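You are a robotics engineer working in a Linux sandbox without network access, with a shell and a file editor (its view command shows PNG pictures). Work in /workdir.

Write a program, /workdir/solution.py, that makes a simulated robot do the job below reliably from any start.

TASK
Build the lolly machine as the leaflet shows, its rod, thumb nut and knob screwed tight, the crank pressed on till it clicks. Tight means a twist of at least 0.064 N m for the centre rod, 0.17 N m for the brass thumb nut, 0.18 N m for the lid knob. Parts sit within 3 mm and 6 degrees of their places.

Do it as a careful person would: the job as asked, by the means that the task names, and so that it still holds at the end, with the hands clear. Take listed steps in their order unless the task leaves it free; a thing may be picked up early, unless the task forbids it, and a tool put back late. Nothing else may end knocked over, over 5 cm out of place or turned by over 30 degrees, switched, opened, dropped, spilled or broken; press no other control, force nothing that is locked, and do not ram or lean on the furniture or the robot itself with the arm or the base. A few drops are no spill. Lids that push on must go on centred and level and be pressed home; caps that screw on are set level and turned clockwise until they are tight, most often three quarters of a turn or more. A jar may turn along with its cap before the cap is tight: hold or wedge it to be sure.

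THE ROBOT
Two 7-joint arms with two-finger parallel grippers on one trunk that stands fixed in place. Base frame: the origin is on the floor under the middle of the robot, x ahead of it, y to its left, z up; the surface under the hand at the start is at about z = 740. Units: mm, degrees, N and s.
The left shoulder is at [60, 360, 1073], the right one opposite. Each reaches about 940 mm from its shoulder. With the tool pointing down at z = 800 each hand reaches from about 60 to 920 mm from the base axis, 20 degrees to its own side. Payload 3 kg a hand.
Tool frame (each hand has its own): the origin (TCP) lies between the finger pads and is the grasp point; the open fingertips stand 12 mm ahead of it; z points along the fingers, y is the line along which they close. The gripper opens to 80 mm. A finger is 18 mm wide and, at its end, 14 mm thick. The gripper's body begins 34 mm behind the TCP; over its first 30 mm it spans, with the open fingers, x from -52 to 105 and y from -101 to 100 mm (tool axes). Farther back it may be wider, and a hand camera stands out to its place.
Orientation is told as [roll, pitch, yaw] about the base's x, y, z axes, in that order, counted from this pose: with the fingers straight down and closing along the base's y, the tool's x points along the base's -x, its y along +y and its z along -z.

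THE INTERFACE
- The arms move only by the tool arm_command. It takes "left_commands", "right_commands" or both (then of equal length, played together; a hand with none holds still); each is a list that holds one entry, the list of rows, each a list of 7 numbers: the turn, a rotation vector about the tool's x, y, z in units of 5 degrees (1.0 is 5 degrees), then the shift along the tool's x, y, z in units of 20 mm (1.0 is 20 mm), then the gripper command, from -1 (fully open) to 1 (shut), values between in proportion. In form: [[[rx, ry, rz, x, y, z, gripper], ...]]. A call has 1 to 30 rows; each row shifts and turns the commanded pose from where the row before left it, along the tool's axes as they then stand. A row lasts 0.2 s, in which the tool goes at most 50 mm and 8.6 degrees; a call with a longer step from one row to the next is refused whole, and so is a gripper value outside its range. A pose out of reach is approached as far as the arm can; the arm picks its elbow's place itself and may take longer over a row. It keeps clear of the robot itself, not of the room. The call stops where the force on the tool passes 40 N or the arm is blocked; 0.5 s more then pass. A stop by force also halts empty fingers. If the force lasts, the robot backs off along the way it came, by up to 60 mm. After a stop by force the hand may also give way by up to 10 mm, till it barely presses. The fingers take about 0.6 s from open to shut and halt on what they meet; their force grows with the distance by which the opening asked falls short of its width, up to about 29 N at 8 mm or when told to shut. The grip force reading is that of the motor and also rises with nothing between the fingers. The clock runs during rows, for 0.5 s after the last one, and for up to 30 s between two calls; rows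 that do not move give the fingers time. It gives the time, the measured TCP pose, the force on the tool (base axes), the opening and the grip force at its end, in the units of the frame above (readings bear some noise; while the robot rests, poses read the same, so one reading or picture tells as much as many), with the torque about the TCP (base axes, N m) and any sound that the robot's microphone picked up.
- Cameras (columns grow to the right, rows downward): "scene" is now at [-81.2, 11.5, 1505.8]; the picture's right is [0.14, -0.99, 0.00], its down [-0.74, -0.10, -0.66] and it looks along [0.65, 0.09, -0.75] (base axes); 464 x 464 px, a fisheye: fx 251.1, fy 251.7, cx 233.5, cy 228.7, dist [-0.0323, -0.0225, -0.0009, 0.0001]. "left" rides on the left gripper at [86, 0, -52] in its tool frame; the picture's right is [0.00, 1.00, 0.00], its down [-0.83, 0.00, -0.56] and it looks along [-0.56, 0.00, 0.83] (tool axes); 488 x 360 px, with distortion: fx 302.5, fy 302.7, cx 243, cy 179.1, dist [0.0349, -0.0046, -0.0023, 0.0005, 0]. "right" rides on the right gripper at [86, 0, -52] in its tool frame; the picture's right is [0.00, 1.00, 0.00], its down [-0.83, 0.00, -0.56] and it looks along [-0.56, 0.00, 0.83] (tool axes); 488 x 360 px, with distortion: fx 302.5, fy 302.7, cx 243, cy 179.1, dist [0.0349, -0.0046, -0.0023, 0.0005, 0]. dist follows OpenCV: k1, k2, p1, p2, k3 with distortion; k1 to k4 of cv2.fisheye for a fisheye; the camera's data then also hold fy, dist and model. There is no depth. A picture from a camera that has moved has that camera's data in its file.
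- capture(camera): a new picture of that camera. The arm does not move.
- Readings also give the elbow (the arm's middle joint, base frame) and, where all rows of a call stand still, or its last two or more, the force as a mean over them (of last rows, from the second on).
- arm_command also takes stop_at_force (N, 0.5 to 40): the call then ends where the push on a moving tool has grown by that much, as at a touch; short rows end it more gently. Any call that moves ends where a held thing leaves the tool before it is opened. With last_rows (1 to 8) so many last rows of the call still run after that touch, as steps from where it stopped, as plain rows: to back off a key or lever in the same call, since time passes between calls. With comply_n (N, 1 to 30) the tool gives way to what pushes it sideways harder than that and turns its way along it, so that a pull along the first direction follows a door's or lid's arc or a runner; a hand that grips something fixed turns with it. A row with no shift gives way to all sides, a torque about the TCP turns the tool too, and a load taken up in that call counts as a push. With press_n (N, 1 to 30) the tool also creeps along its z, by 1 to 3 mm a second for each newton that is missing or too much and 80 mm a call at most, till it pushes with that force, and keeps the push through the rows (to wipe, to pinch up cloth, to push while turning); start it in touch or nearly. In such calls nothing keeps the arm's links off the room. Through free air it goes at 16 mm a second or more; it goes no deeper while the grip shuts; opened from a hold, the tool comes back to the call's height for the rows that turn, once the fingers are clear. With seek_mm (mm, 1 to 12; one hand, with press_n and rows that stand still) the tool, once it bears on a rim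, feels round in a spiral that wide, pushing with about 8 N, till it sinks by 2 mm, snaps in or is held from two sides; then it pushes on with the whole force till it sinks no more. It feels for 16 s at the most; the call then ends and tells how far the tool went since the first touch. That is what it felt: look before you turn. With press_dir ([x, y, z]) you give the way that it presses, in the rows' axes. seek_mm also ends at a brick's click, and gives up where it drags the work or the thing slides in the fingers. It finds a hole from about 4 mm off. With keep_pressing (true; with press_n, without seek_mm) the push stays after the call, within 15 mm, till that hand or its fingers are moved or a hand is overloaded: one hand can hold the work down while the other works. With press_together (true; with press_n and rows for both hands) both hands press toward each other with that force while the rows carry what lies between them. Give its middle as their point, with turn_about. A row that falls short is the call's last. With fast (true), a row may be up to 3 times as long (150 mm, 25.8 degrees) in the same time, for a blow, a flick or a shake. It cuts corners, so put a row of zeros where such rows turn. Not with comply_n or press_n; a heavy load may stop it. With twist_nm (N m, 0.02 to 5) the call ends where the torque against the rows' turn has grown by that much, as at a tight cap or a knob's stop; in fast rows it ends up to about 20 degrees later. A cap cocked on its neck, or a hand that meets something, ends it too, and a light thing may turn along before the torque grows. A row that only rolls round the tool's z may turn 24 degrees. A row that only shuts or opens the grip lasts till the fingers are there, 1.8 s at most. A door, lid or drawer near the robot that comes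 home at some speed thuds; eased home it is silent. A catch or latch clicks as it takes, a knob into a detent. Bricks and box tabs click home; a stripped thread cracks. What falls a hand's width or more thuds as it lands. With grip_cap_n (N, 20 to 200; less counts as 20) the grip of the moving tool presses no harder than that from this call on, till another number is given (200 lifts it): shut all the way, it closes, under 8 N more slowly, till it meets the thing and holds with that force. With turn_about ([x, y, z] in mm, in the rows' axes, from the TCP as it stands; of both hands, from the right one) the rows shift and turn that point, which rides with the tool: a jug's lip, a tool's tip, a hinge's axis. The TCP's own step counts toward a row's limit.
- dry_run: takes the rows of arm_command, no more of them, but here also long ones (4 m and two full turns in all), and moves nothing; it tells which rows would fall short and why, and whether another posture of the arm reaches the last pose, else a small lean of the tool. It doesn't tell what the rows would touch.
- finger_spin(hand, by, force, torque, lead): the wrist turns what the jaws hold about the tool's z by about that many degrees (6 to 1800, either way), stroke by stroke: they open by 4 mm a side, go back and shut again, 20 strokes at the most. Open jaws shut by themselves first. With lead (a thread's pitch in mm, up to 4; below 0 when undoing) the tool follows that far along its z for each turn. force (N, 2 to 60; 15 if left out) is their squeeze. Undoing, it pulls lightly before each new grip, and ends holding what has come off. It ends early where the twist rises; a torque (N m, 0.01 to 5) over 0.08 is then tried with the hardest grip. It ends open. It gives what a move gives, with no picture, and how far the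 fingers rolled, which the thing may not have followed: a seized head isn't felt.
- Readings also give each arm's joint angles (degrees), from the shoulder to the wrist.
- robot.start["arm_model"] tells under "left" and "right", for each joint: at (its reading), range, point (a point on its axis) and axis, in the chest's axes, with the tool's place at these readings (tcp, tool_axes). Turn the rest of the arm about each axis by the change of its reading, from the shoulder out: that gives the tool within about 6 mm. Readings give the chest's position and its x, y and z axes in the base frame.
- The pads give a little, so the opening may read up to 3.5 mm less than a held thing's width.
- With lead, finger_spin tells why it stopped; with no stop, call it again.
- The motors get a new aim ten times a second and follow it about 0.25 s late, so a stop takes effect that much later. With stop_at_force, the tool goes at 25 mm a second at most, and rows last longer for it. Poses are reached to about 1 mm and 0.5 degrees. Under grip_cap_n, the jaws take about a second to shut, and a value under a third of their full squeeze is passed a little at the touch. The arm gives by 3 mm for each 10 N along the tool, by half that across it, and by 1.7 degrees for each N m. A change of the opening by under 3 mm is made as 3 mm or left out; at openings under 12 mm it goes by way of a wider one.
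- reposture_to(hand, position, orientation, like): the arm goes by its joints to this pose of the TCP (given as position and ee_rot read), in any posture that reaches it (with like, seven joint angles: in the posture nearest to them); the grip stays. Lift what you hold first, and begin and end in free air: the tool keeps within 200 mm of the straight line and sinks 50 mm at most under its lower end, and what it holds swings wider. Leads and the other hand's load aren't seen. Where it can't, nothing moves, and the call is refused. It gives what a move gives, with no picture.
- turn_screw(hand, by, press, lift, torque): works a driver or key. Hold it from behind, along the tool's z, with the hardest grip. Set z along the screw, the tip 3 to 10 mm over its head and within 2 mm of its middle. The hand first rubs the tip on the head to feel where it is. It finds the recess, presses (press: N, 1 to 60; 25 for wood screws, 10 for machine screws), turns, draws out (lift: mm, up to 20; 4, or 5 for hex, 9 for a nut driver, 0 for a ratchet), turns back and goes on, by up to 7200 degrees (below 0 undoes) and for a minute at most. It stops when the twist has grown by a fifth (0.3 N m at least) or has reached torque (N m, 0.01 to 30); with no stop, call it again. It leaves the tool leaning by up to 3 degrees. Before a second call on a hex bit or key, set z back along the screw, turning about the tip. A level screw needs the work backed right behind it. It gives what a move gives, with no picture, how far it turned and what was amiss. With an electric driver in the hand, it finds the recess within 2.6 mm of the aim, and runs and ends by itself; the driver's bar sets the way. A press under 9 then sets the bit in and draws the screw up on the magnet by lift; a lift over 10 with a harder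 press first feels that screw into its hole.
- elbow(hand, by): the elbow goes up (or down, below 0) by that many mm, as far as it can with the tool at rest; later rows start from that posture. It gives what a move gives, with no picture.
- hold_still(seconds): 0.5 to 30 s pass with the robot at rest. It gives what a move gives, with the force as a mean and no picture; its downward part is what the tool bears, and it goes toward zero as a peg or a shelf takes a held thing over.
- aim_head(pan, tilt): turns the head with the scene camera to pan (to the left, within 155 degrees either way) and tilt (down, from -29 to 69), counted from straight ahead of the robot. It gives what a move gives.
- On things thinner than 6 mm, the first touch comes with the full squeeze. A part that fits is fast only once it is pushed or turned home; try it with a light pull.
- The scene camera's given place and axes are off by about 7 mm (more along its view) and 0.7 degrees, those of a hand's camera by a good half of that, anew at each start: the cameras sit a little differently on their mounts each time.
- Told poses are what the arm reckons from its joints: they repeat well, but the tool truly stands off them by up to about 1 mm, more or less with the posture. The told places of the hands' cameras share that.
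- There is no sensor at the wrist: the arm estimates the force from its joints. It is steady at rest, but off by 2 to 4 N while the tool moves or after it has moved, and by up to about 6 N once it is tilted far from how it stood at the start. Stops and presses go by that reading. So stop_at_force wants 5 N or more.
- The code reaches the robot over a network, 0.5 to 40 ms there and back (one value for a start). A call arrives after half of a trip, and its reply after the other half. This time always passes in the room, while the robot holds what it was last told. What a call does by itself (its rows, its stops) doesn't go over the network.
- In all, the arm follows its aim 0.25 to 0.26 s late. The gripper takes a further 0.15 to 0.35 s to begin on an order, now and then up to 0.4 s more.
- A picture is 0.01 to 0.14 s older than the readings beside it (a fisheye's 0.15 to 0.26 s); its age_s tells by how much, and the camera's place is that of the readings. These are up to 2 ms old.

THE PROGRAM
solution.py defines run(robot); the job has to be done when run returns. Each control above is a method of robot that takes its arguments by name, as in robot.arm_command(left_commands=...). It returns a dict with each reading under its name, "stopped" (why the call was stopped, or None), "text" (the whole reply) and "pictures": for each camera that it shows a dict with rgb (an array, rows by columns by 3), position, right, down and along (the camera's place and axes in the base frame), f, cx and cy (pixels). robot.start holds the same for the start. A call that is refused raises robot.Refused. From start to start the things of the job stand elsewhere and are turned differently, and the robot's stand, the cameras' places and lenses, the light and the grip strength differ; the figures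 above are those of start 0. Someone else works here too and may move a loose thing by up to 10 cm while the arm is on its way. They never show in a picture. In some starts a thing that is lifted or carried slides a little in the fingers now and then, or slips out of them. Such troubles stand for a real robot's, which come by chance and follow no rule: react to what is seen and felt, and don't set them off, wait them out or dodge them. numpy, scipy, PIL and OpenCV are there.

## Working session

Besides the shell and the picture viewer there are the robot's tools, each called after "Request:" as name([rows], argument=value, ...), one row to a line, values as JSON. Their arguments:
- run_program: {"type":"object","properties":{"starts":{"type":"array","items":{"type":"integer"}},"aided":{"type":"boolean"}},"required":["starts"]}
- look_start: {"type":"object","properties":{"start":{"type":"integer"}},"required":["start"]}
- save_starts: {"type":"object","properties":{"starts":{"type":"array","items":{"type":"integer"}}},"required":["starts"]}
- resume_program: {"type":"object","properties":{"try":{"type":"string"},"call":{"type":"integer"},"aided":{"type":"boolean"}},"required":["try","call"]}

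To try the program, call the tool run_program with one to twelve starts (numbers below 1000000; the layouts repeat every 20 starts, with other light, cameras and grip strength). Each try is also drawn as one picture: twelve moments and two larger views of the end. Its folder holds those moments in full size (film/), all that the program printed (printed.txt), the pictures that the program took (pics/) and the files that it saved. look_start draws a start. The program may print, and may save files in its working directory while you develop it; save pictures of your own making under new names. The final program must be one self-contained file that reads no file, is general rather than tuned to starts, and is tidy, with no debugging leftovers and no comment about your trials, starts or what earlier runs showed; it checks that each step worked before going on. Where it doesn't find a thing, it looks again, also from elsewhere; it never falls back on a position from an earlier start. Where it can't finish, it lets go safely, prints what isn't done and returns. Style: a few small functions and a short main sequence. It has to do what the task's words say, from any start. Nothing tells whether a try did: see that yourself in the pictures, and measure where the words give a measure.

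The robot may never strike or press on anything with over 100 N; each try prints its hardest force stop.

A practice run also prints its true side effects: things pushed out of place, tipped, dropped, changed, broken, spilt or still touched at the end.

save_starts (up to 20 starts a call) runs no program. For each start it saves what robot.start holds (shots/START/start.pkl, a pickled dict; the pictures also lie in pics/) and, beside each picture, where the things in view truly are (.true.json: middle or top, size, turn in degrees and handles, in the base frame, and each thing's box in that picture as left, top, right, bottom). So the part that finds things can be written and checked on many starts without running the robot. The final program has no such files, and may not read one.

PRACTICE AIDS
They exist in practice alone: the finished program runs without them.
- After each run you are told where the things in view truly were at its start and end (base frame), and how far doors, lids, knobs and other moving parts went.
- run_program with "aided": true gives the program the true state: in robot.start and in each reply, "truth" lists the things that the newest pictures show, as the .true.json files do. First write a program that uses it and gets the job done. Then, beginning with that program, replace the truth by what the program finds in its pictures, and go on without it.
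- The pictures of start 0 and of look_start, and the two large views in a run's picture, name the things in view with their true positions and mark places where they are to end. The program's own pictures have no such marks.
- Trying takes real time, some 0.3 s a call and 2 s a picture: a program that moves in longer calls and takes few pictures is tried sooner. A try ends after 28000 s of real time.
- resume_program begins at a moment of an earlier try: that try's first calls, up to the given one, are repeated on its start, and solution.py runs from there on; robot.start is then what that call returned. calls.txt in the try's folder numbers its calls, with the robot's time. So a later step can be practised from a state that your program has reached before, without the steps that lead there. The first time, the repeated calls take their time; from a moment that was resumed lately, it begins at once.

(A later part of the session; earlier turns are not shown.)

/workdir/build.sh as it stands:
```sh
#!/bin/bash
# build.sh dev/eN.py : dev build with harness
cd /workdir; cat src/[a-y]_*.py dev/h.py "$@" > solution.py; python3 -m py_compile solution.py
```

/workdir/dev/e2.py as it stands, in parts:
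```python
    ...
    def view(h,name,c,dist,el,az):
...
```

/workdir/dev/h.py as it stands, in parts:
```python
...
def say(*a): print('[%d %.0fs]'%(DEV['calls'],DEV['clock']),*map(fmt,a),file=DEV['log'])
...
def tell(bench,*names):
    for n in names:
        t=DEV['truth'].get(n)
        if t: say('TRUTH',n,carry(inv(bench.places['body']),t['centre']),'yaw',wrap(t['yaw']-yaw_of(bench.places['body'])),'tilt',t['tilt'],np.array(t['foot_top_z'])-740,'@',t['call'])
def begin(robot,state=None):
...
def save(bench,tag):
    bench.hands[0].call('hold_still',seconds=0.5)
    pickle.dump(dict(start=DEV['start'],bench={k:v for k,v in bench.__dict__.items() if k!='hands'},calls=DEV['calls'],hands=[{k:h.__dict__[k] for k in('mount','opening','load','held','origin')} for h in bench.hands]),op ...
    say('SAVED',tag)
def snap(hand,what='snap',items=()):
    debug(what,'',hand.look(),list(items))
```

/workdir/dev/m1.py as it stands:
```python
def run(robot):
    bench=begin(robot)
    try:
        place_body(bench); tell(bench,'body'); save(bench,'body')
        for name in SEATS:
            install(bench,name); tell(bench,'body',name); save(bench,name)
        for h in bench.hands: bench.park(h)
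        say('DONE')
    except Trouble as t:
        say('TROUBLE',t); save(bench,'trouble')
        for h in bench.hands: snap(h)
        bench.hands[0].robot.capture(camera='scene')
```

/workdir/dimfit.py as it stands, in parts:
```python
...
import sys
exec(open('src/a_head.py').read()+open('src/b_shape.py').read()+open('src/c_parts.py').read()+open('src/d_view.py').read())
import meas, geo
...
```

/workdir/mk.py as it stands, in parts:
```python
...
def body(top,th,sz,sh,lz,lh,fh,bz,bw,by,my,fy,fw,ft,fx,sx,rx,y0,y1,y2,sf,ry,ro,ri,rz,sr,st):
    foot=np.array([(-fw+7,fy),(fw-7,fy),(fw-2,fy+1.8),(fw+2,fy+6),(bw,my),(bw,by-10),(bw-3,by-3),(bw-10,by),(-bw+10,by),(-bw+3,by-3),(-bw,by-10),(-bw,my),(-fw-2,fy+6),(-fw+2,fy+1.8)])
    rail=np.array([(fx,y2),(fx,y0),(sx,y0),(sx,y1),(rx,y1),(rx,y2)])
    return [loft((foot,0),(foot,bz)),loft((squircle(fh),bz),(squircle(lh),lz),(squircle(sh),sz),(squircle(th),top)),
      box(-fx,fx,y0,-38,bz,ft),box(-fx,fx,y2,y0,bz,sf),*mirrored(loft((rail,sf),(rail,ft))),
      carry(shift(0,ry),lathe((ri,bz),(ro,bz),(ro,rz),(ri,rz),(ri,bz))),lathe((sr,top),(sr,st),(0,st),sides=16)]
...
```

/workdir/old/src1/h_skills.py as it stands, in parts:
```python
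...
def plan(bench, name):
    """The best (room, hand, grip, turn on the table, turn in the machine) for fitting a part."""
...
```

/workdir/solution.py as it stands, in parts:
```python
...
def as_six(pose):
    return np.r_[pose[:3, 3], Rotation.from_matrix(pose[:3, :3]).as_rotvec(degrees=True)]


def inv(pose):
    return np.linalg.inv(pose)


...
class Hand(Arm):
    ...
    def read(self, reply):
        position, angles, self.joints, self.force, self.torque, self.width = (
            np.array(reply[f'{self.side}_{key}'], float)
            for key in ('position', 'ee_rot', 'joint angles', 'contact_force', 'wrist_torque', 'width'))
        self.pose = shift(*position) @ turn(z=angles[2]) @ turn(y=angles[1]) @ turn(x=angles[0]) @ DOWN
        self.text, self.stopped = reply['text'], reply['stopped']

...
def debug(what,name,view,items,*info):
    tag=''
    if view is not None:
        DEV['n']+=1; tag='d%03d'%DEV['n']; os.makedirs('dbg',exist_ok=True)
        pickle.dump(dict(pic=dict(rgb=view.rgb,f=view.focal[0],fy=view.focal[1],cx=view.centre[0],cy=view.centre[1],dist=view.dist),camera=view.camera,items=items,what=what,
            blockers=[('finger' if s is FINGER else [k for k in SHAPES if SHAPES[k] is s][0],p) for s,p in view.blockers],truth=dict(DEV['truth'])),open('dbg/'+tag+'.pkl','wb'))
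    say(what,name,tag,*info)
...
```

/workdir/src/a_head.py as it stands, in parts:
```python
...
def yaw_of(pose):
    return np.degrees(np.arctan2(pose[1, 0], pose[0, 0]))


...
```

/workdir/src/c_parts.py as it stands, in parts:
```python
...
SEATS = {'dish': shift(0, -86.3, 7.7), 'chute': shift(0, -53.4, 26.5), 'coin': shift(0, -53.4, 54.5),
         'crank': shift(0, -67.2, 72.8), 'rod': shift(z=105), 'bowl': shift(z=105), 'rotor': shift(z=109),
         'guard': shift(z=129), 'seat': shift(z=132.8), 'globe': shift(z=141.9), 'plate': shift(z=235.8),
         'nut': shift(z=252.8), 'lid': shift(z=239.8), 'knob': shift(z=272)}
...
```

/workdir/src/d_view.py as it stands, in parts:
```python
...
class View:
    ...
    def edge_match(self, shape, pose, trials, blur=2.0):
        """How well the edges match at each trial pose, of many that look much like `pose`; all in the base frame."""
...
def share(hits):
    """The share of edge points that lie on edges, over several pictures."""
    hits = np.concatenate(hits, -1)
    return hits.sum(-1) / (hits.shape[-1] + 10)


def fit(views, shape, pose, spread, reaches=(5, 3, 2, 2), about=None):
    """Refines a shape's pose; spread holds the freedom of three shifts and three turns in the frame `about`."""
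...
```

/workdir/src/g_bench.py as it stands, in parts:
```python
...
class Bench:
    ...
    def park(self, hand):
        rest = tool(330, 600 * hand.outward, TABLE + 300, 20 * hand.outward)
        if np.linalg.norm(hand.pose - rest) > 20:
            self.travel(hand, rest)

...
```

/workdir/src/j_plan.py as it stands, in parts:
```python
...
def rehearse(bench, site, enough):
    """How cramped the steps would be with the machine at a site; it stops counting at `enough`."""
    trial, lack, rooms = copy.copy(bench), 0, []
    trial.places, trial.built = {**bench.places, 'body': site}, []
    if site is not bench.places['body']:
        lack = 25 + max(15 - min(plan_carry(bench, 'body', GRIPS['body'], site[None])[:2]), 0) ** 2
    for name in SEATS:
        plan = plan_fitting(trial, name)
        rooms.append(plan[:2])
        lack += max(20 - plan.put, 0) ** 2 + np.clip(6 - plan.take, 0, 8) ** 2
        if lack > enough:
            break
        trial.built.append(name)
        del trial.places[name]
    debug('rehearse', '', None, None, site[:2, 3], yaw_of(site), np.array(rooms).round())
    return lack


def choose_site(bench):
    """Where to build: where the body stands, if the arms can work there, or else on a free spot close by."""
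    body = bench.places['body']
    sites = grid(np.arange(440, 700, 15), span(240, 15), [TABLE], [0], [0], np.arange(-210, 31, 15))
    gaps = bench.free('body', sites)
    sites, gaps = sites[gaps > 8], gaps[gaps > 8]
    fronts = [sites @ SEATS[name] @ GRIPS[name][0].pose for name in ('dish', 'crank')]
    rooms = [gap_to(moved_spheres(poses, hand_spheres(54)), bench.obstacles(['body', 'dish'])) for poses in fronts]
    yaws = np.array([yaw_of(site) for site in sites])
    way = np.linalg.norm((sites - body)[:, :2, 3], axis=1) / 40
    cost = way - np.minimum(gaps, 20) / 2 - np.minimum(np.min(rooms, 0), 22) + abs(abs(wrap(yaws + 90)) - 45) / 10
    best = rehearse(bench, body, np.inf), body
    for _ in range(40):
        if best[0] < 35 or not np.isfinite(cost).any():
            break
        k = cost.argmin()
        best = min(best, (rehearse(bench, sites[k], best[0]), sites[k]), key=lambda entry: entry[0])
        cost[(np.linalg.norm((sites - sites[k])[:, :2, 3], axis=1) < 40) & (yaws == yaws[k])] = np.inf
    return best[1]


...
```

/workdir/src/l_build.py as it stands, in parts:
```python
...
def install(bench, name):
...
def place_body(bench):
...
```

Request:
run_program(starts=[100,101,103], aided=true)

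```text
start 100: the program crashed; ended at 113 s after 63 calls; force stops 0; side effects: none; picture: runs/032_start100/film.png
truly, at the start (base frame, mm): lolly machine body middle [476.0, 20.0, 798.0], turned -58.0 degrees; catch dish middle [497.0, 468.0, 749.0], turned -68.0 degrees; chute plate middle [622.0, 211.0, 752.0], turned 173.0 degrees; coin mechanism middle [475.0, 291.0, 771.0], turned -92.0 degrees; feed bowl middle [622.0, 395.0, 757.0], turned -34.0 degrees; portion rotor middle [748.0, -17.0, 750.0], turned 176.0 degrees; rotor guard middle [701.0, 242.0, 749.0], turned 65.0 degrees; globe seat middle [387.0, -187.0, 748.0], turned 73.0 degrees; clear globe middle [507.0, -395.0, 790.0], turned 104.0 degrees; globe top plate middle [617.0, -169.0, 749.0], turned -135.0 degrees; domed lid middle [372.0, -322.0, 756.0], turned 22.0 degrees; crank handle middle [641.0, -6.0, 748.0], turned 41.0 degrees; centre rod middle [480.0, 205.0, 838.0], turned -92.0 degrees; brass thumb nut middle [664.0, -86.0, 747.0], turned 147.0 degrees; lid knob middle [543.0, -134.0, 751.0], turned 8.0 degrees; timber parts holder middle [483.0, 300.0, 757.0], turned -92.0 degrees
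truly, at the end (base frame, mm): lolly machine body middle [476.0, 20.0, 798.0], turned -58.0 degrees; catch dish middle [497.0, 468.0, 749.0], turned -68.0 degrees; chute plate middle [622.0, 211.0, 752.0], turned 173.0 degrees; coin mechanism middle [475.0, 291.0, 771.0], turned -92.0 degrees; feed bowl middle [622.0, 395.0, 757.0], turned -34.0 degrees; rotor guard middle [701.0, 242.0, 749.0], turned 65.0 degrees; globe seat middle [387.0, -187.0, 748.0], turned 73.0 degrees; clear globe middle [507.0, -395.0, 790.0], turned 104.0 degrees; globe top plate middle [617.0, -169.0, 749.0], turned -135.0 degrees; domed lid middle [372.0, -322.0, 756.0], turned 22.0 degrees; centre rod middle [480.0, 205.0, 838.0], turned -92.0 degrees; timber parts holder middle [483.0, 300.0, 757.0], turned -92.0 degrees
Traceback (most recent call last):
  File "solution.py", line 1415, in run
    place_body(bench); tell(bench,'body'); save(bench,'body')
    ~~~~~~~~~~^^^^^^^
  File "solution.py", line 1352, in place_body
    take(bench, 'body', plan)
    ~~~~^^^^^^^^^^^^^^^^^^^^^
  File "solution.py", line 1151, in take
    measure(bench, views, name)
    ~~~~~~~^^^^^^^^^^^^^^^^^^^^
  File "solution.py", line 1136, in measure
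    pose, edges = refit(views, shape, place, (3, 3, 0.1, lean, lean, 4 * heading), shift(*place[:3, 3]), nudges)
                  ^^^^^
NameError: name 'refit' is not defined. Did you mean: 'exit'?

start 101: the program crashed; ended at 135 s after 77 calls; force stops 0; side effects: none; picture: runs/032_start101/film.png
truly, at the start (base frame, mm): lolly machine body middle [601.0, -7.0, 798.0], turned -88.0 degrees; catch dish middle [432.0, 166.0, 749.0], turned -12.0 degrees; chute plate middle [513.0, 469.0, 752.0], turned -124.0 degrees; coin mechanism middle [496.0, 248.0, 771.0], turned -90.0 degrees; feed bowl middle [680.0, 503.0, 757.0], turned -4.0 degrees; portion rotor middle [640.0, 181.0, 750.0], turned -3.0 degrees; rotor guard middle [732.0, 221.0, 749.0], turned -27.0 degrees; globe seat middle [645.0, -444.0, 748.0], turned 151.0 degrees; clear globe middle [492.0, -156.0, 790.0], turned -135.0 degrees; globe top plate middle [820.0, -109.0, 749.0], turned 73.0 degrees; domed lid middle [743.0, 20.0, 756.0], turned -93.0 degrees; centre rod middle [504.0, 163.0, 838.0], turned -90.0 degrees; brass thumb nut middle [620.0, -285.0, 747.0], turned -82.0 degrees; lid knob middle [667.0, -132.0, 751.0], turned 133.0 degrees; timber parts holder middle [504.0, 258.0, 757.0], turned -90.0 degrees; lolly machine leaflet middle [902.0, 261.0, 873.0], turned -87.0 degrees
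truly, at the end (base frame, mm): lolly machine body middle [601.0, -7.0, 798.0], turned -88.0 degrees; catch dish middle [432.0, 166.0, 749.0], turned -12.0 degrees; coin mechanism middle [496.0, 248.0, 771.0], turned -90.0 degrees; feed bowl middle [680.0, 503.0, 757.0], turned -4.0 degrees; portion rotor middle [640.0, 181.0, 750.0], turned -3.0 degrees; rotor guard middle [732.0, 221.0, 749.0], turned -27.0 degrees; globe seat middle [645.0, -444.0, 748.0], turned 151.0 degrees; clear globe middle [492.0, -156.0, 790.0], turned -135.0 degrees; globe top plate middle [820.0, -109.0, 749.0], turned 73.0 degrees; domed lid middle [743.0, 20.0, 756.0], turned -93.0 degrees; centre rod middle [504.0, 163.0, 838.0], turned -90.0 degrees; lid knob middle [667.0, -132.0, 751.0], turned 133.0 degrees; timber parts holder middle [504.0, 258.0, 757.0], turned -90.0 degrees; lolly machine leaflet middle [902.0, 261.0, 873.0], turned -87.0 degrees
Traceback (most recent call last):
  File "solution.py", line 1415, in run
    place_body(bench); tell(bench,'body'); save(bench,'body')
    ~~~~~~~~~~^^^^^^^
  File "solution.py", line 1352, in place_body
    take(bench, 'body', plan)
    ~~~~^^^^^^^^^^^^^^^^^^^^^
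  File "solution.py", line 1151, in take
    measure(bench, views, name)
    ~~~~~~~^^^^^^^^^^^^^^^^^^^^
  File "solution.py", line 1136, in measure
    pose, edges = refit(views, shape, place, (3, 3, 0.1, lean, lean, 4 * heading), shift(*place[:3, 3]), nudges)
                  ^^^^^
NameError: name 'refit' is not defined. Did you mean: 'exit'?

start 103: the program crashed; ended at 95 s after 51 calls; force stops 0; side effects: none; picture: runs/032_start103/film.png
truly, at the start (base frame, mm): lolly machine body middle [754.0, -83.0, 798.0], turned 53.0 degrees; catch dish middle [326.0, 78.0, 749.0], turned -36.0 degrees; chute plate middle [490.0, 416.0, 752.0], turned -93.0 degrees; coin mechanism middle [368.0, 252.0, 771.0], turned -88.0 degrees; feed bowl middle [585.0, 419.0, 757.0], turned 179.0 degrees; portion rotor middle [524.0, 301.0, 750.0], turned 138.0 degrees; rotor guard middle [524.0, 149.0, 749.0], turned -86.0 degrees; globe seat middle [599.0, -164.0, 748.0], turned -81.0 degrees; clear globe middle [534.0, -349.0, 790.0], turned -178.0 degrees; globe top plate middle [693.0, -323.0, 749.0], turned -88.0 degrees; domed lid middle [391.0, -96.0, 756.0], turned -2.0 degrees; crank handle middle [589.0, 136.0, 748.0], turned -105.0 degrees; centre rod middle [380.0, 168.0, 838.0], turned -88.0 degrees; brass thumb nut middle [560.0, 10.0, 747.0], turned 148.0 degrees; lid knob middle [601.0, 74.0, 751.0], turned -29.0 degrees; timber parts holder middle [376.0, 263.0, 757.0], turned -88.0 degrees
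truly, at the end (base frame, mm): lolly machine body middle [754.0, -83.0, 798.0], turned 53.0 degrees; catch dish middle [326.0, 78.0, 749.0], turned -36.0 degrees; chute plate middle [490.0, 416.0, 752.0], turned -93.0 degrees; coin mechanism middle [368.0, 252.0, 771.0], turned -88.0 degrees; feed bowl middle [585.0, 419.0, 757.0], turned 179.0 degrees; portion rotor middle [524.0, 301.0, 750.0], turned 138.0 degrees; rotor guard middle [524.0, 149.0, 749.0], turned -86.0 degrees; globe seat middle [599.0, -164.0, 748.0], turned -81.0 degrees; clear globe middle [534.0, -349.0, 790.0], turned -178.0 degrees; globe top plate middle [693.0, -323.0, 749.0], turned -88.0 degrees; domed lid middle [391.0, -96.0, 756.0], turned -2.0 degrees; crank handle middle [589.0, 136.0, 748.0], turned -105.0 degrees; centre rod middle [380.0, 168.0, 838.0], turned -88.0 degrees; brass thumb nut middle [560.0, 10.0, 747.0], turned 148.0 degrees; lid knob middle [601.0, 74.0, 751.0], turned -29.0 degrees; lolly machine leaflet middle [785.0, 345.0, 873.0], turned -97.0 degrees
Traceback (most recent call last):
  File "solution.py", line 1415, in run
    place_body(bench); tell(bench,'body'); save(bench,'body')
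    ~~~~~~~~~~^^^^^^^
  File "solution.py", line 1352, in place_body
    take(bench, 'body', plan)
    ~~~~^^^^^^^^^^^^^^^^^^^^^
  File "solution.py", line 1151, in take
    measure(bench, views, name)
    ~~~~~~~^^^^^^^^^^^^^^^^^^^^
  File "solution.py", line 1136, in measure
    pose, edges = refit(views, shape, place, (3, 3, 0.1, lean, lean, 4 * heading), shift(*place[:3, 3]), nudges)
                  ^^^^^
NameError: name 'refit' is not defined. Did you mean: 'exit'?
```

```bash
cd /workdir && python3 - <<'E'
p='src/d_view.py'; s=open(p).read()
s=s.rstrip()+'''


def refit(views, shape, pose, spread, about, nudges):
    """Fits a shape where it should be, and also after the likeliest of the nudges in case that it has moved."""
    trials = about @ nudges @ inv(about) @ pose
    rough = trials[share([view.edge_match(shape, pose, trials) for view in views]).argmax()]
    stayed, moved = (fit(views, shape, start, spread, (8, 5, 3, 2, 2), about) for start in (pose, rough))
    debug('   refit', '', None, None, stayed[1], moved[1], as_six(inv(about) @ moved[0] @ inv(stayed[0]) @ about))
    return moved if moved[1] > stayed[1] + 0.08 else stayed


'''
open(p,'w').write(s)
E
cat > lint.py <<'E'
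import ast,builtins,symtable,sys
src=open('/workdir/solution.py').read(); top=symtable.symtable(src,'s','exec')
known={s.get_name() for s in top.get_symbols() if s.is_assigned() or s.is_imported() or s.is_namespace()}|set(dir(builtins))
used=set()
def walk(t):
    for s in t.get_symbols():
        if s.is_referenced() and (s.is_global() or t is top):
            used.add(s.get_name())
            if s.get_name() not in known: print('UNDEFINED',s.get_name(),'in',t.get_name())
    for c in t.get_children(): walk(c)
walk(top)
tree=ast.parse(src); defs={}
for n in tree.body:
    if isinstance(n,ast.FunctionDef):
        if n.name in defs: print('DUPLICATE',n.name)
        defs[n.name]=n
for n in ast.walk(tree):
    if isinstance(n,ast.Call) and isinstance(n.func,ast.Name) and n.func.id in defs and not any(isinstance(a,ast.Starred) for a in n.args):
        a=defs[n.func.id].args; k=len(n.args)+len(n.keywords)
        if k<len(a.args)-len(a.defaults) or (len(n.args)>len(a.args) and not a.vararg): print('ARGS',n.func.id,'line',n.lineno)
if len(sys.argv)>1: print('unused',known-used-set(dir(builtins)))
E
echo 'python3 lint.py' >> build.sh; ./build.sh dev/m1.py; ./lg 032_start100 | cut -c1-150 | grep -v '^ \['; ./lg 032_start101| cut -c1-150 | grep -v '^ \['
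```

```text
[44 41s] found leaflet  1.27
[44 41s] found body  1.17
[44 41s] found rotor  1.07
[44 41s] found guard  1.28
[44 41s] found seat  1.14
[44 41s] found plate  1.28
[44 41s] found knob  0.84
[44 41s] calibrated   [-1.01 -0.85 -0.44 -0.34  0.2  -0.57 -0.11  0.22  0.5   0.14  0.09 -0.48 -0.07  0.36 -0.14  0.06 -0.31 -0.16]
[44 41s] found holder  1.32
[44 41s] found bowl  1.35
[44 41s] found lid  1.61
[44 41s] found globe  1.13
[44 41s] found dish  1.22
[44 41s] found chute  1.39
[44 41s] found crank  1.2
[44 41s] found nut  1.49
[44 41s] calibrated   [ 0.01  0.03 -0.02  0.02  0.01  0.03  0.02  0.04 -0.02  0.03 -0.01 -0.   -0.1   0.38 -0.22  0.09 -0.38 -0.25]
[50 67s] search knob d001 1.28
[58 76s] closer knob d002 1.26
[58 76s] closer knob d003 1.26
[59 78s] SAVED survey
[59 78s] SURVEY OFF dish [ 1.26 -2.97 -0.02  0.    0.   68.  ]
[59 78s] SURVEY OFF crank [-0.24 -1.03 -0.33  0.   -0.87 -3.48]
[59 78s] SURVEY OFF leaflet [ 2.56 -0.17 -0.01  0.    0.   -0.3 ]
[59 78s] rehearse   [498.8   32.64] -58.27 [[-99.  21.]
[59 78s] rehearse   [500.  30.] -45.0 [[-99.  18.]
[59 78s] rehearse   [500.   0.] -135.0 [[ 33.  17.]
[59 78s] rehearse   [530.  60.] -45.0 [[-99.  22.]
[59 78s] rehearse   [470.   0.] -45.0 [[-99.  13.]]
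[59 78s] rehearse   [485.  75.] -45.0 [[-99.  20.]]
[59 78s] rehearse   [500.  30.] -120.0 [[33. 15.]
[59 78s] rehearse   [500.  30.] -60.0 [[-99.  22.]
[59 78s] rehearse   [500.  45.] -30.0 [[-99.  22.]
[59 78s] rehearse   [500. -45.] -135.0 [[ 33.  19.]
[59 78s] rehearse   [530. 105.] -45.0 [[-99.  21.]
[59 78s] rehearse   [575.  75.] -45.0 [[33.  8.]]
[59 78s] rehearse   [530.  15.] -30.0 [[-99.  22.]
[59 78s] rehearse   [530.  60.] -60.0 [[33.  5.]]
[59 78s] rehearse   [530.   0.] -120.0 [[ 33.  20.]
[59 78s] rehearse   [500. -15.] -150.0 [[ 33.  22.]
[59 78s] rehearse   [500. -15.] -60.0 [[33.  7.]]
[59 78s] rehearse   [470.  75.] -30.0 [[-99.  21.]
[59 78s] rehearse   [530.  75.] -30.0 [[-99.  22.]
[59 78s] rehearse   [470. -45.] -45.0 [[-99.  12.]]
[59 78s] rehearse   [500. -30.] -120.0 [[ 33.  22.]
[59 78s] rehearse   [500.  30.] -75.0 [[-99.  21.]
[59 78s] rehearse   [500.  30.] -15.0 [[-99.  25.]
[59 78s] rehearse   [515. 105.] -60.0 [[-99.  22.]
[59 78s] rehearse   [515.  30.] -105.0 [[ 33.  17.]
[59 78s] rehearse   [470. -45.] -150.0 [[ 33.  21.]
[59 78s] rehearse   [560.  90.] -60.0 [[33.  8.]]
[59 78s] rehearse   [530.   0.] -45.0 [[33.  5.]]
[59 78s] rehearse   [575.  75.] -30.0 [[-99.  20.]]
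[59 78s] rehearse   [470.  60.] -15.0 [[-99.  22.]
[59 78s] rehearse   [500. -60.] -60.0 [[33. 11.]]
[59 78s] rehearse   [530.  60.] -75.0 [[33.  5.]]
[59 78s] rehearse   [530.  60.] -15.0 [[-99.  22.]
[59 78s] rehearse   [530.   0.] -75.0 [[ 33.  16.]
[59 78s] rehearse   [560. 120.] -30.0 [[-99.  18.]]
[59 78s] rehearse   [500. -15.] -105.0 [[ 33.  22.]
[59 78s] rehearse   [545.  15.] -15.0 [[-99.  28.]
[59 78s] rehearse   [500.  90.] -15.0 [[-99.  24.]
[59 78s] rehearse   [545. -30.] -150.0 [[ 33.  22.]
[59 78s] rehearse   [500. -30.] -75.0 [[33. 13.]
[59 78s] rehearse   [500.  30.] -90.0 [[33. 18.]
[44 42s] found leaflet  1.11
[44 42s] found body  1.28
[44 42s] found rotor  1.44
[44 42s] found guard  1.52
[44 42s] found seat  1.15
[44 42s] found plate  1.38
[44 42s] found knob  0.99
[44 42s] calibrated   [-1.02 -0.45  0.84 -0.31  0.34 -0.13  1.05 -0.38 -0.84  0.16 -0.19  0.55  0.29 -0.32 -0.4  -0.25  0.35  0.33]
[44 42s] found holder  1.45
[44 42s] found bowl  1.34
[44 42s] found lid  1.32
[44 42s] found globe  0.95
[44 42s] found dish  1.33
[44 42s] found chute  1.54
[44 42s] found crank  1.2
[44 42s] found nut  1.5
[44 42s] calibrated   [ 0.09  0.07 -0.01  0.04 -0.04  0.02  0.01  0.   -0.    0.   -0.   -0.    0.2  -0.44 -0.53 -0.21  0.43  0.32]
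[50 68s] search knob d001 1.26
[58 79s] closer knob d002 1.27
[58 79s] closer knob d003 1.27
[62 84s] search globe d004 1.04
[70 94s] closer globe d005 1.31
[70 94s] closer globe d006 1.31
[71 95s] SAVED survey
[71 95s] SURVEY OFF crank [ 2.75 -1.67 -0.19 -0.   -0.6  -2.4 ]
[71 95s] rehearse   [627.83  -6.54] -87.98 [[ 26.   2.]
[71 95s] rehearse   [620. -45.] -135.0 [[ 10.  18.]
[71 95s] rehearse   [575. -45.] -135.0 [[ 10.  22.]
[71 95s] rehearse   [620. -30.] -120.0 [[ 26.  24.]
[71 95s] rehearse   [590.  75.] -45.0 [[ 26.  18.]
[71 95s] rehearse   [575. -30.] -120.0 [[ 10.  22.]
[71 95s] rehearse   [620.   0.] -105.0 [[ 26.  25.]
[71 95s] rehearse   [605.  60.] -60.0 [[ 26.  18.]
[71 95s] rehearse   [635. -15.] -165.0 [[26.  1.]]
[71 95s] rehearse   [530. -15.] -120.0 [[ 10.  22.]
[71 95s] rehearse   [590. -75.] -150.0 [[ 10.  17.]
[71 95s] rehearse   [620.  45.] -75.0 [[ 26.  22.]
[71 95s] rehearse   [575.   0.] -105.0 [[ 10.  22.]
[71 95s] rehearse   [ 650. -120.] -150.0 [[10. 28.]
[71 95s] rehearse   [635.  60.] -15.0 [[ 26.  32.]
[71 95s] rehearse   [575.  60.] -75.0 [[26. 22.]
[71 95s] rehearse   [545. -30.] -105.0 [[10. 22.]
[71 95s] rehearse   [515. -30.] -135.0 [[10. 20.]
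[71 95s] rehearse   [620.  30.] -90.0 [[ 26.  22.]
[71 95s] rehearse   [530.  45.] -75.0 [[ 26.  21.]
[71 95s] rehearse   [590. -45.] -180.0 [[10.  7.]]
[71 95s] rehearse   [575.  90.] -60.0 [[26. 18.]
[71 95s] rehearse   [ 665. -120.] -165.0 [[ 10.  26.]
[71 95s] rehearse   [575.  30.] -90.0 [[ 10.  22.]
[71 95s] rehearse   [620.  60.] 0.0 [[ 26.  32.]
[71 95s] rehearse   [ 680. -135.] -15.0 [[26. 43.]
[71 95s] rehearse   [635.   0.] 15.0 [[ 26.  30.]
[71 95s] rehearse   [530.  60.] -90.0 [[ 5. 19.]
[71 95s] rehearse   [620.   0.] 30.0 [[ 26.  33.]
[71 95s] rehearse   [ 650. -135.] -180.0 [[ 10.  32.]
[71 95s] rehearse   [ 665. -135.] 0.0 [[ 26.  42.]
[71 95s] rehearse   [665. -45.] -120.0 [[ 26.  25.]
[71 95s] rehearse   [605.   0.] 150.0 [[10. 23.]
[71 95s] rehearse   [545.   0.] -90.0 [[10. 21.]
[71 95s] rehearse   [650.  75.] -60.0 [[ 10.  18.]
[71 95s] rehearse   [590. -45.] 150.0 [[ 10.  28.]
[71 95s] rehearse   [635.  30.] -180.0 [[ 10.  13.]
[71 95s] rehearse   [ 680. -120.] 15.0 [[ 26.  51.]
[71 95s] rehearse   [635. -60.] -165.0 [[ 10.  13.]
[71 95s] rehearse   [530.  75.] -60.0 [[21. 22.]
[71 95s] rehearse   [590.  75.] 30.0 [[ 26.  26.]
```

```bash
cd /workdir && python3 - <<'E'
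p='src/j_plan.py'; s=open(p).read()
s=s.replace("trial, lack, rooms = copy.copy(bench), 0, []","trial, lack = copy.copy(bench), 0").replace("        rooms.append(plan[:2])\n","")
s=s.replace("    debug('rehearse', '', None, None, site[:2, 3], yaw_of(site), np.array(rooms).round())\n","")
s=s.replace("    return best[1]\n","    debug('site', '', None, None, body[:2, 3], yaw_of(body), best[1][:2, 3], yaw_of(best[1]), best[0])\n    return best[1]\n")
open(p,'w').write(s)
E
cat > dev/m1.py <<'E'
def run(robot):
    bench=begin(robot)
    try:
        place_body(bench); tell(bench,'body'); save(bench,'body')
        for name in SEATS:
            install(bench,name); tell(bench,'body',name); save(bench,name)
        for h in bench.hands: bench.park(h)
        say('DONE')
    except Exception as t:
        import traceback
        say('TROUBLE',t if isinstance(t,Trouble) else traceback.format_exc()); save(bench,'trouble')
        for h in bench.hands: snap(h)
        bench.hands[0].robot.capture(camera='scene')
    robot.aim_head(pan=120,tilt=-20)
E
./build.sh dev/m1.py
```

```text
(no output)
```

Request:
run_program(starts=[100,101,103], aided=true)

```text
start 100: the program ran to its end; ended at 142 s after 92 calls; force stops 0; side effects: none; picture: runs/033_start100/film.png
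truly, at the start (base frame, mm): lolly machine body middle [476.0, 20.0, 798.0], turned -58.0 degrees; catch dish middle [497.0, 468.0, 749.0], turned -68.0 degrees; chute plate middle [622.0, 211.0, 752.0], turned 173.0 degrees; coin mechanism middle [475.0, 291.0, 771.0], turned -92.0 degrees; feed bowl middle [622.0, 395.0, 757.0], turned -34.0 degrees; portion rotor middle [748.0, -17.0, 750.0], turned 176.0 degrees; rotor guard middle [701.0, 242.0, 749.0], turned 65.0 degrees; globe seat middle [387.0, -187.0, 748.0], turned 73.0 degrees; clear globe middle [507.0, -395.0, 790.0], turned 104.0 degrees; globe top plate middle [617.0, -169.0, 749.0], turned -135.0 degrees; domed lid middle [372.0, -322.0, 756.0], turned 22.0 degrees; crank handle middle [641.0, -6.0, 748.0], turned 41.0 degrees; centre rod middle [480.0, 205.0, 838.0], turned -92.0 degrees; brass thumb nut middle [664.0, -86.0, 747.0], turned 147.0 degrees; lid knob middle [543.0, -134.0, 751.0], turned 8.0 degrees; timber parts holder middle [483.0, 300.0, 757.0], turned -92.0 degrees
truly, at the end (base frame, mm): lolly machine body middle [512.0, 41.0, 798.0], turned -42.0 degrees; catch dish middle [497.0, 468.0, 749.0], turned -68.0 degrees; chute plate middle [622.0, 211.0, 752.0], turned 173.0 degrees; coin mechanism middle [475.0, 291.0, 771.0], turned -92.0 degrees; feed bowl middle [622.0, 395.0, 757.0], turned -34.0 degrees; portion rotor middle [748.0, -17.0, 750.0], turned 176.0 degrees; rotor guard middle [701.0, 242.0, 749.0], turned 65.0 degrees; crank handle middle [641.0, -6.0, 748.0], turned 41.0 degrees; centre rod middle [480.0, 205.0, 838.0], turned -92.0 degrees; brass thumb nut middle [664.0, -86.0, 747.0], turned 147.0 degrees; timber parts holder middle [483.0, 300.0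, 757.0], turned -92.0 degrees

start 101: the program ran to its end; ended at 867 s after 572 calls; force stops 0; side effects: none; picture: runs/033_start101/film.png
truly, at the start (base frame, mm): lolly machine body middle [601.0, -7.0, 798.0], turned -88.0 degrees; catch dish middle [432.0, 166.0, 749.0], turned -12.0 degrees; chute plate middle [513.0, 469.0, 752.0], turned -124.0 degrees; coin mechanism middle [496.0, 248.0, 771.0], turned -90.0 degrees; feed bowl middle [680.0, 503.0, 757.0], turned -4.0 degrees; portion rotor middle [640.0, 181.0, 750.0], turned -3.0 degrees; rotor guard middle [732.0, 221.0, 749.0], turned -27.0 degrees; globe seat middle [645.0, -444.0, 748.0], turned 151.0 degrees; clear globe middle [492.0, -156.0, 790.0], turned -135.0 degrees; globe top plate middle [820.0, -109.0, 749.0], turned 73.0 degrees; domed lid middle [743.0, 20.0, 756.0], turned -93.0 degrees; centre rod middle [504.0, 163.0, 838.0], turned -90.0 degrees; brass thumb nut middle [620.0, -285.0, 747.0], turned -82.0 degrees; lid knob middle [667.0, -132.0, 751.0], turned 133.0 degrees; timber parts holder middle [504.0, 258.0, 757.0], turned -90.0 degrees; lolly machine leaflet middle [902.0, 261.0, 873.0], turned -87.0 degrees
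truly, at the end (base frame, mm): lolly machine body middle [599.0, 5.0, 798.0], turned -104.0 degrees; globe top plate middle [825.0, -91.0, 749.0], turned 66.0 degrees; domed lid middle [743.0, 20.0, 756.0], turned -93.0 degrees; brass thumb nut middle [620.0, -285.0, 747.0], turned -82.0 degrees; lid knob middle [667.0, -132.0, 751.0], turned 133.0 degrees; lolly machine leaflet middle [902.0, 261.0, 873.0], turned -87.0 degrees

start 103: the program crashed; ended at 65 s after 48 calls; force stops 0; side effects: none; picture: runs/033_start103/film.png
truly, at the start (base frame, mm): lolly machine body middle [754.0, -83.0, 798.0], turned 53.0 degrees; catch dish middle [326.0, 78.0, 749.0], turned -36.0 degrees; chute plate middle [490.0, 416.0, 752.0], turned -93.0 degrees; coin mechanism middle [368.0, 252.0, 771.0], turned -88.0 degrees; feed bowl middle [585.0, 419.0, 757.0], turned 179.0 degrees; portion rotor middle [524.0, 301.0, 750.0], turned 138.0 degrees; rotor guard middle [524.0, 149.0, 749.0], turned -86.0 degrees; globe seat middle [599.0, -164.0, 748.0], turned -81.0 degrees; clear globe middle [534.0, -349.0, 790.0], turned -178.0 degrees; globe top plate middle [693.0, -323.0, 749.0], turned -88.0 degrees; domed lid middle [391.0, -96.0, 756.0], turned -2.0 degrees; crank handle middle [589.0, 136.0, 748.0], turned -105.0 degrees; centre rod middle [380.0, 168.0, 838.0], turned -88.0 degrees; brass thumb nut middle [560.0, 10.0, 747.0], turned 148.0 degrees; lid knob middle [601.0, 74.0, 751.0], turned -29.0 degrees; timber parts holder middle [376.0, 263.0, 757.0], turned -88.0 degrees
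truly, at the end (base frame, mm): lolly machine body middle [754.0, -83.0, 798.0], turned 53.0 degrees; catch dish middle [326.0, 78.0, 749.0], turned -36.0 degrees; chute plate middle [490.0, 416.0, 752.0], turned -93.0 degrees; coin mechanism middle [368.0, 252.0, 771.0], turned -88.0 degrees; feed bowl middle [585.0, 419.0, 757.0], turned 179.0 degrees; portion rotor middle [524.0, 301.0, 750.0], turned 138.0 degrees; rotor guard middle [524.0, 149.0, 749.0], turned -86.0 degrees; globe seat middle [599.0, -164.0, 748.0], turned -81.0 degrees; clear globe middle [534.0, -349.0, 790.0], turned -178.0 degrees; globe top plate middle [693.0, -323.0, 749.0], turned -88.0 degrees; domed lid middle [391.0, -96.0, 756.0], turned -2.0 degrees; crank handle middle [589.0, 136.0, 748.0], turned -105.0 degrees; centre rod middle [380.0, 168.0, 838.0], turned -88.0 degrees; lolly machine leaflet middle [785.0, 345.0, 873.0], turned -97.0 degrees
Traceback (most recent call last):
  File "solution.py", line 1421, in run
    bench=begin(robot)
  File "solution.py", line 1407, in begin
    find_things(bench); save(bench,'survey')
    ~~~~~~~~~~~^^^^^^^
  File "solution.py", line 991, in find_things
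    search(bench, name, near, [upright(name)])
    ~~~~~~^^^^^^^^^^^^^^^^^^^^^^^^^^^^^^^^^^^^
  File "solution.py", line 967, in search
    views += [bench.look_at(centre(name, pose), distance, span(60, 30) + side, 5) for side in (-75, 75)]
              ~~~~~~~~~~~~~^^^^^^^^^^^^^^^^^^^^^^^^^^^^^^^^^^^^^^^^^^^^^^^^^^^^^^
  File "solution.py", line 757, in look_at
    self.travel(hand, pose, 80)
    ~~~~~~~~~~~^^^^^^^^^^^^^^^^
  File "solution.py", line 736, in travel
    raise Trouble(f'the {hand.side} hand finds no clear way')
<run_path>.Trouble: the left hand finds no clear way
```

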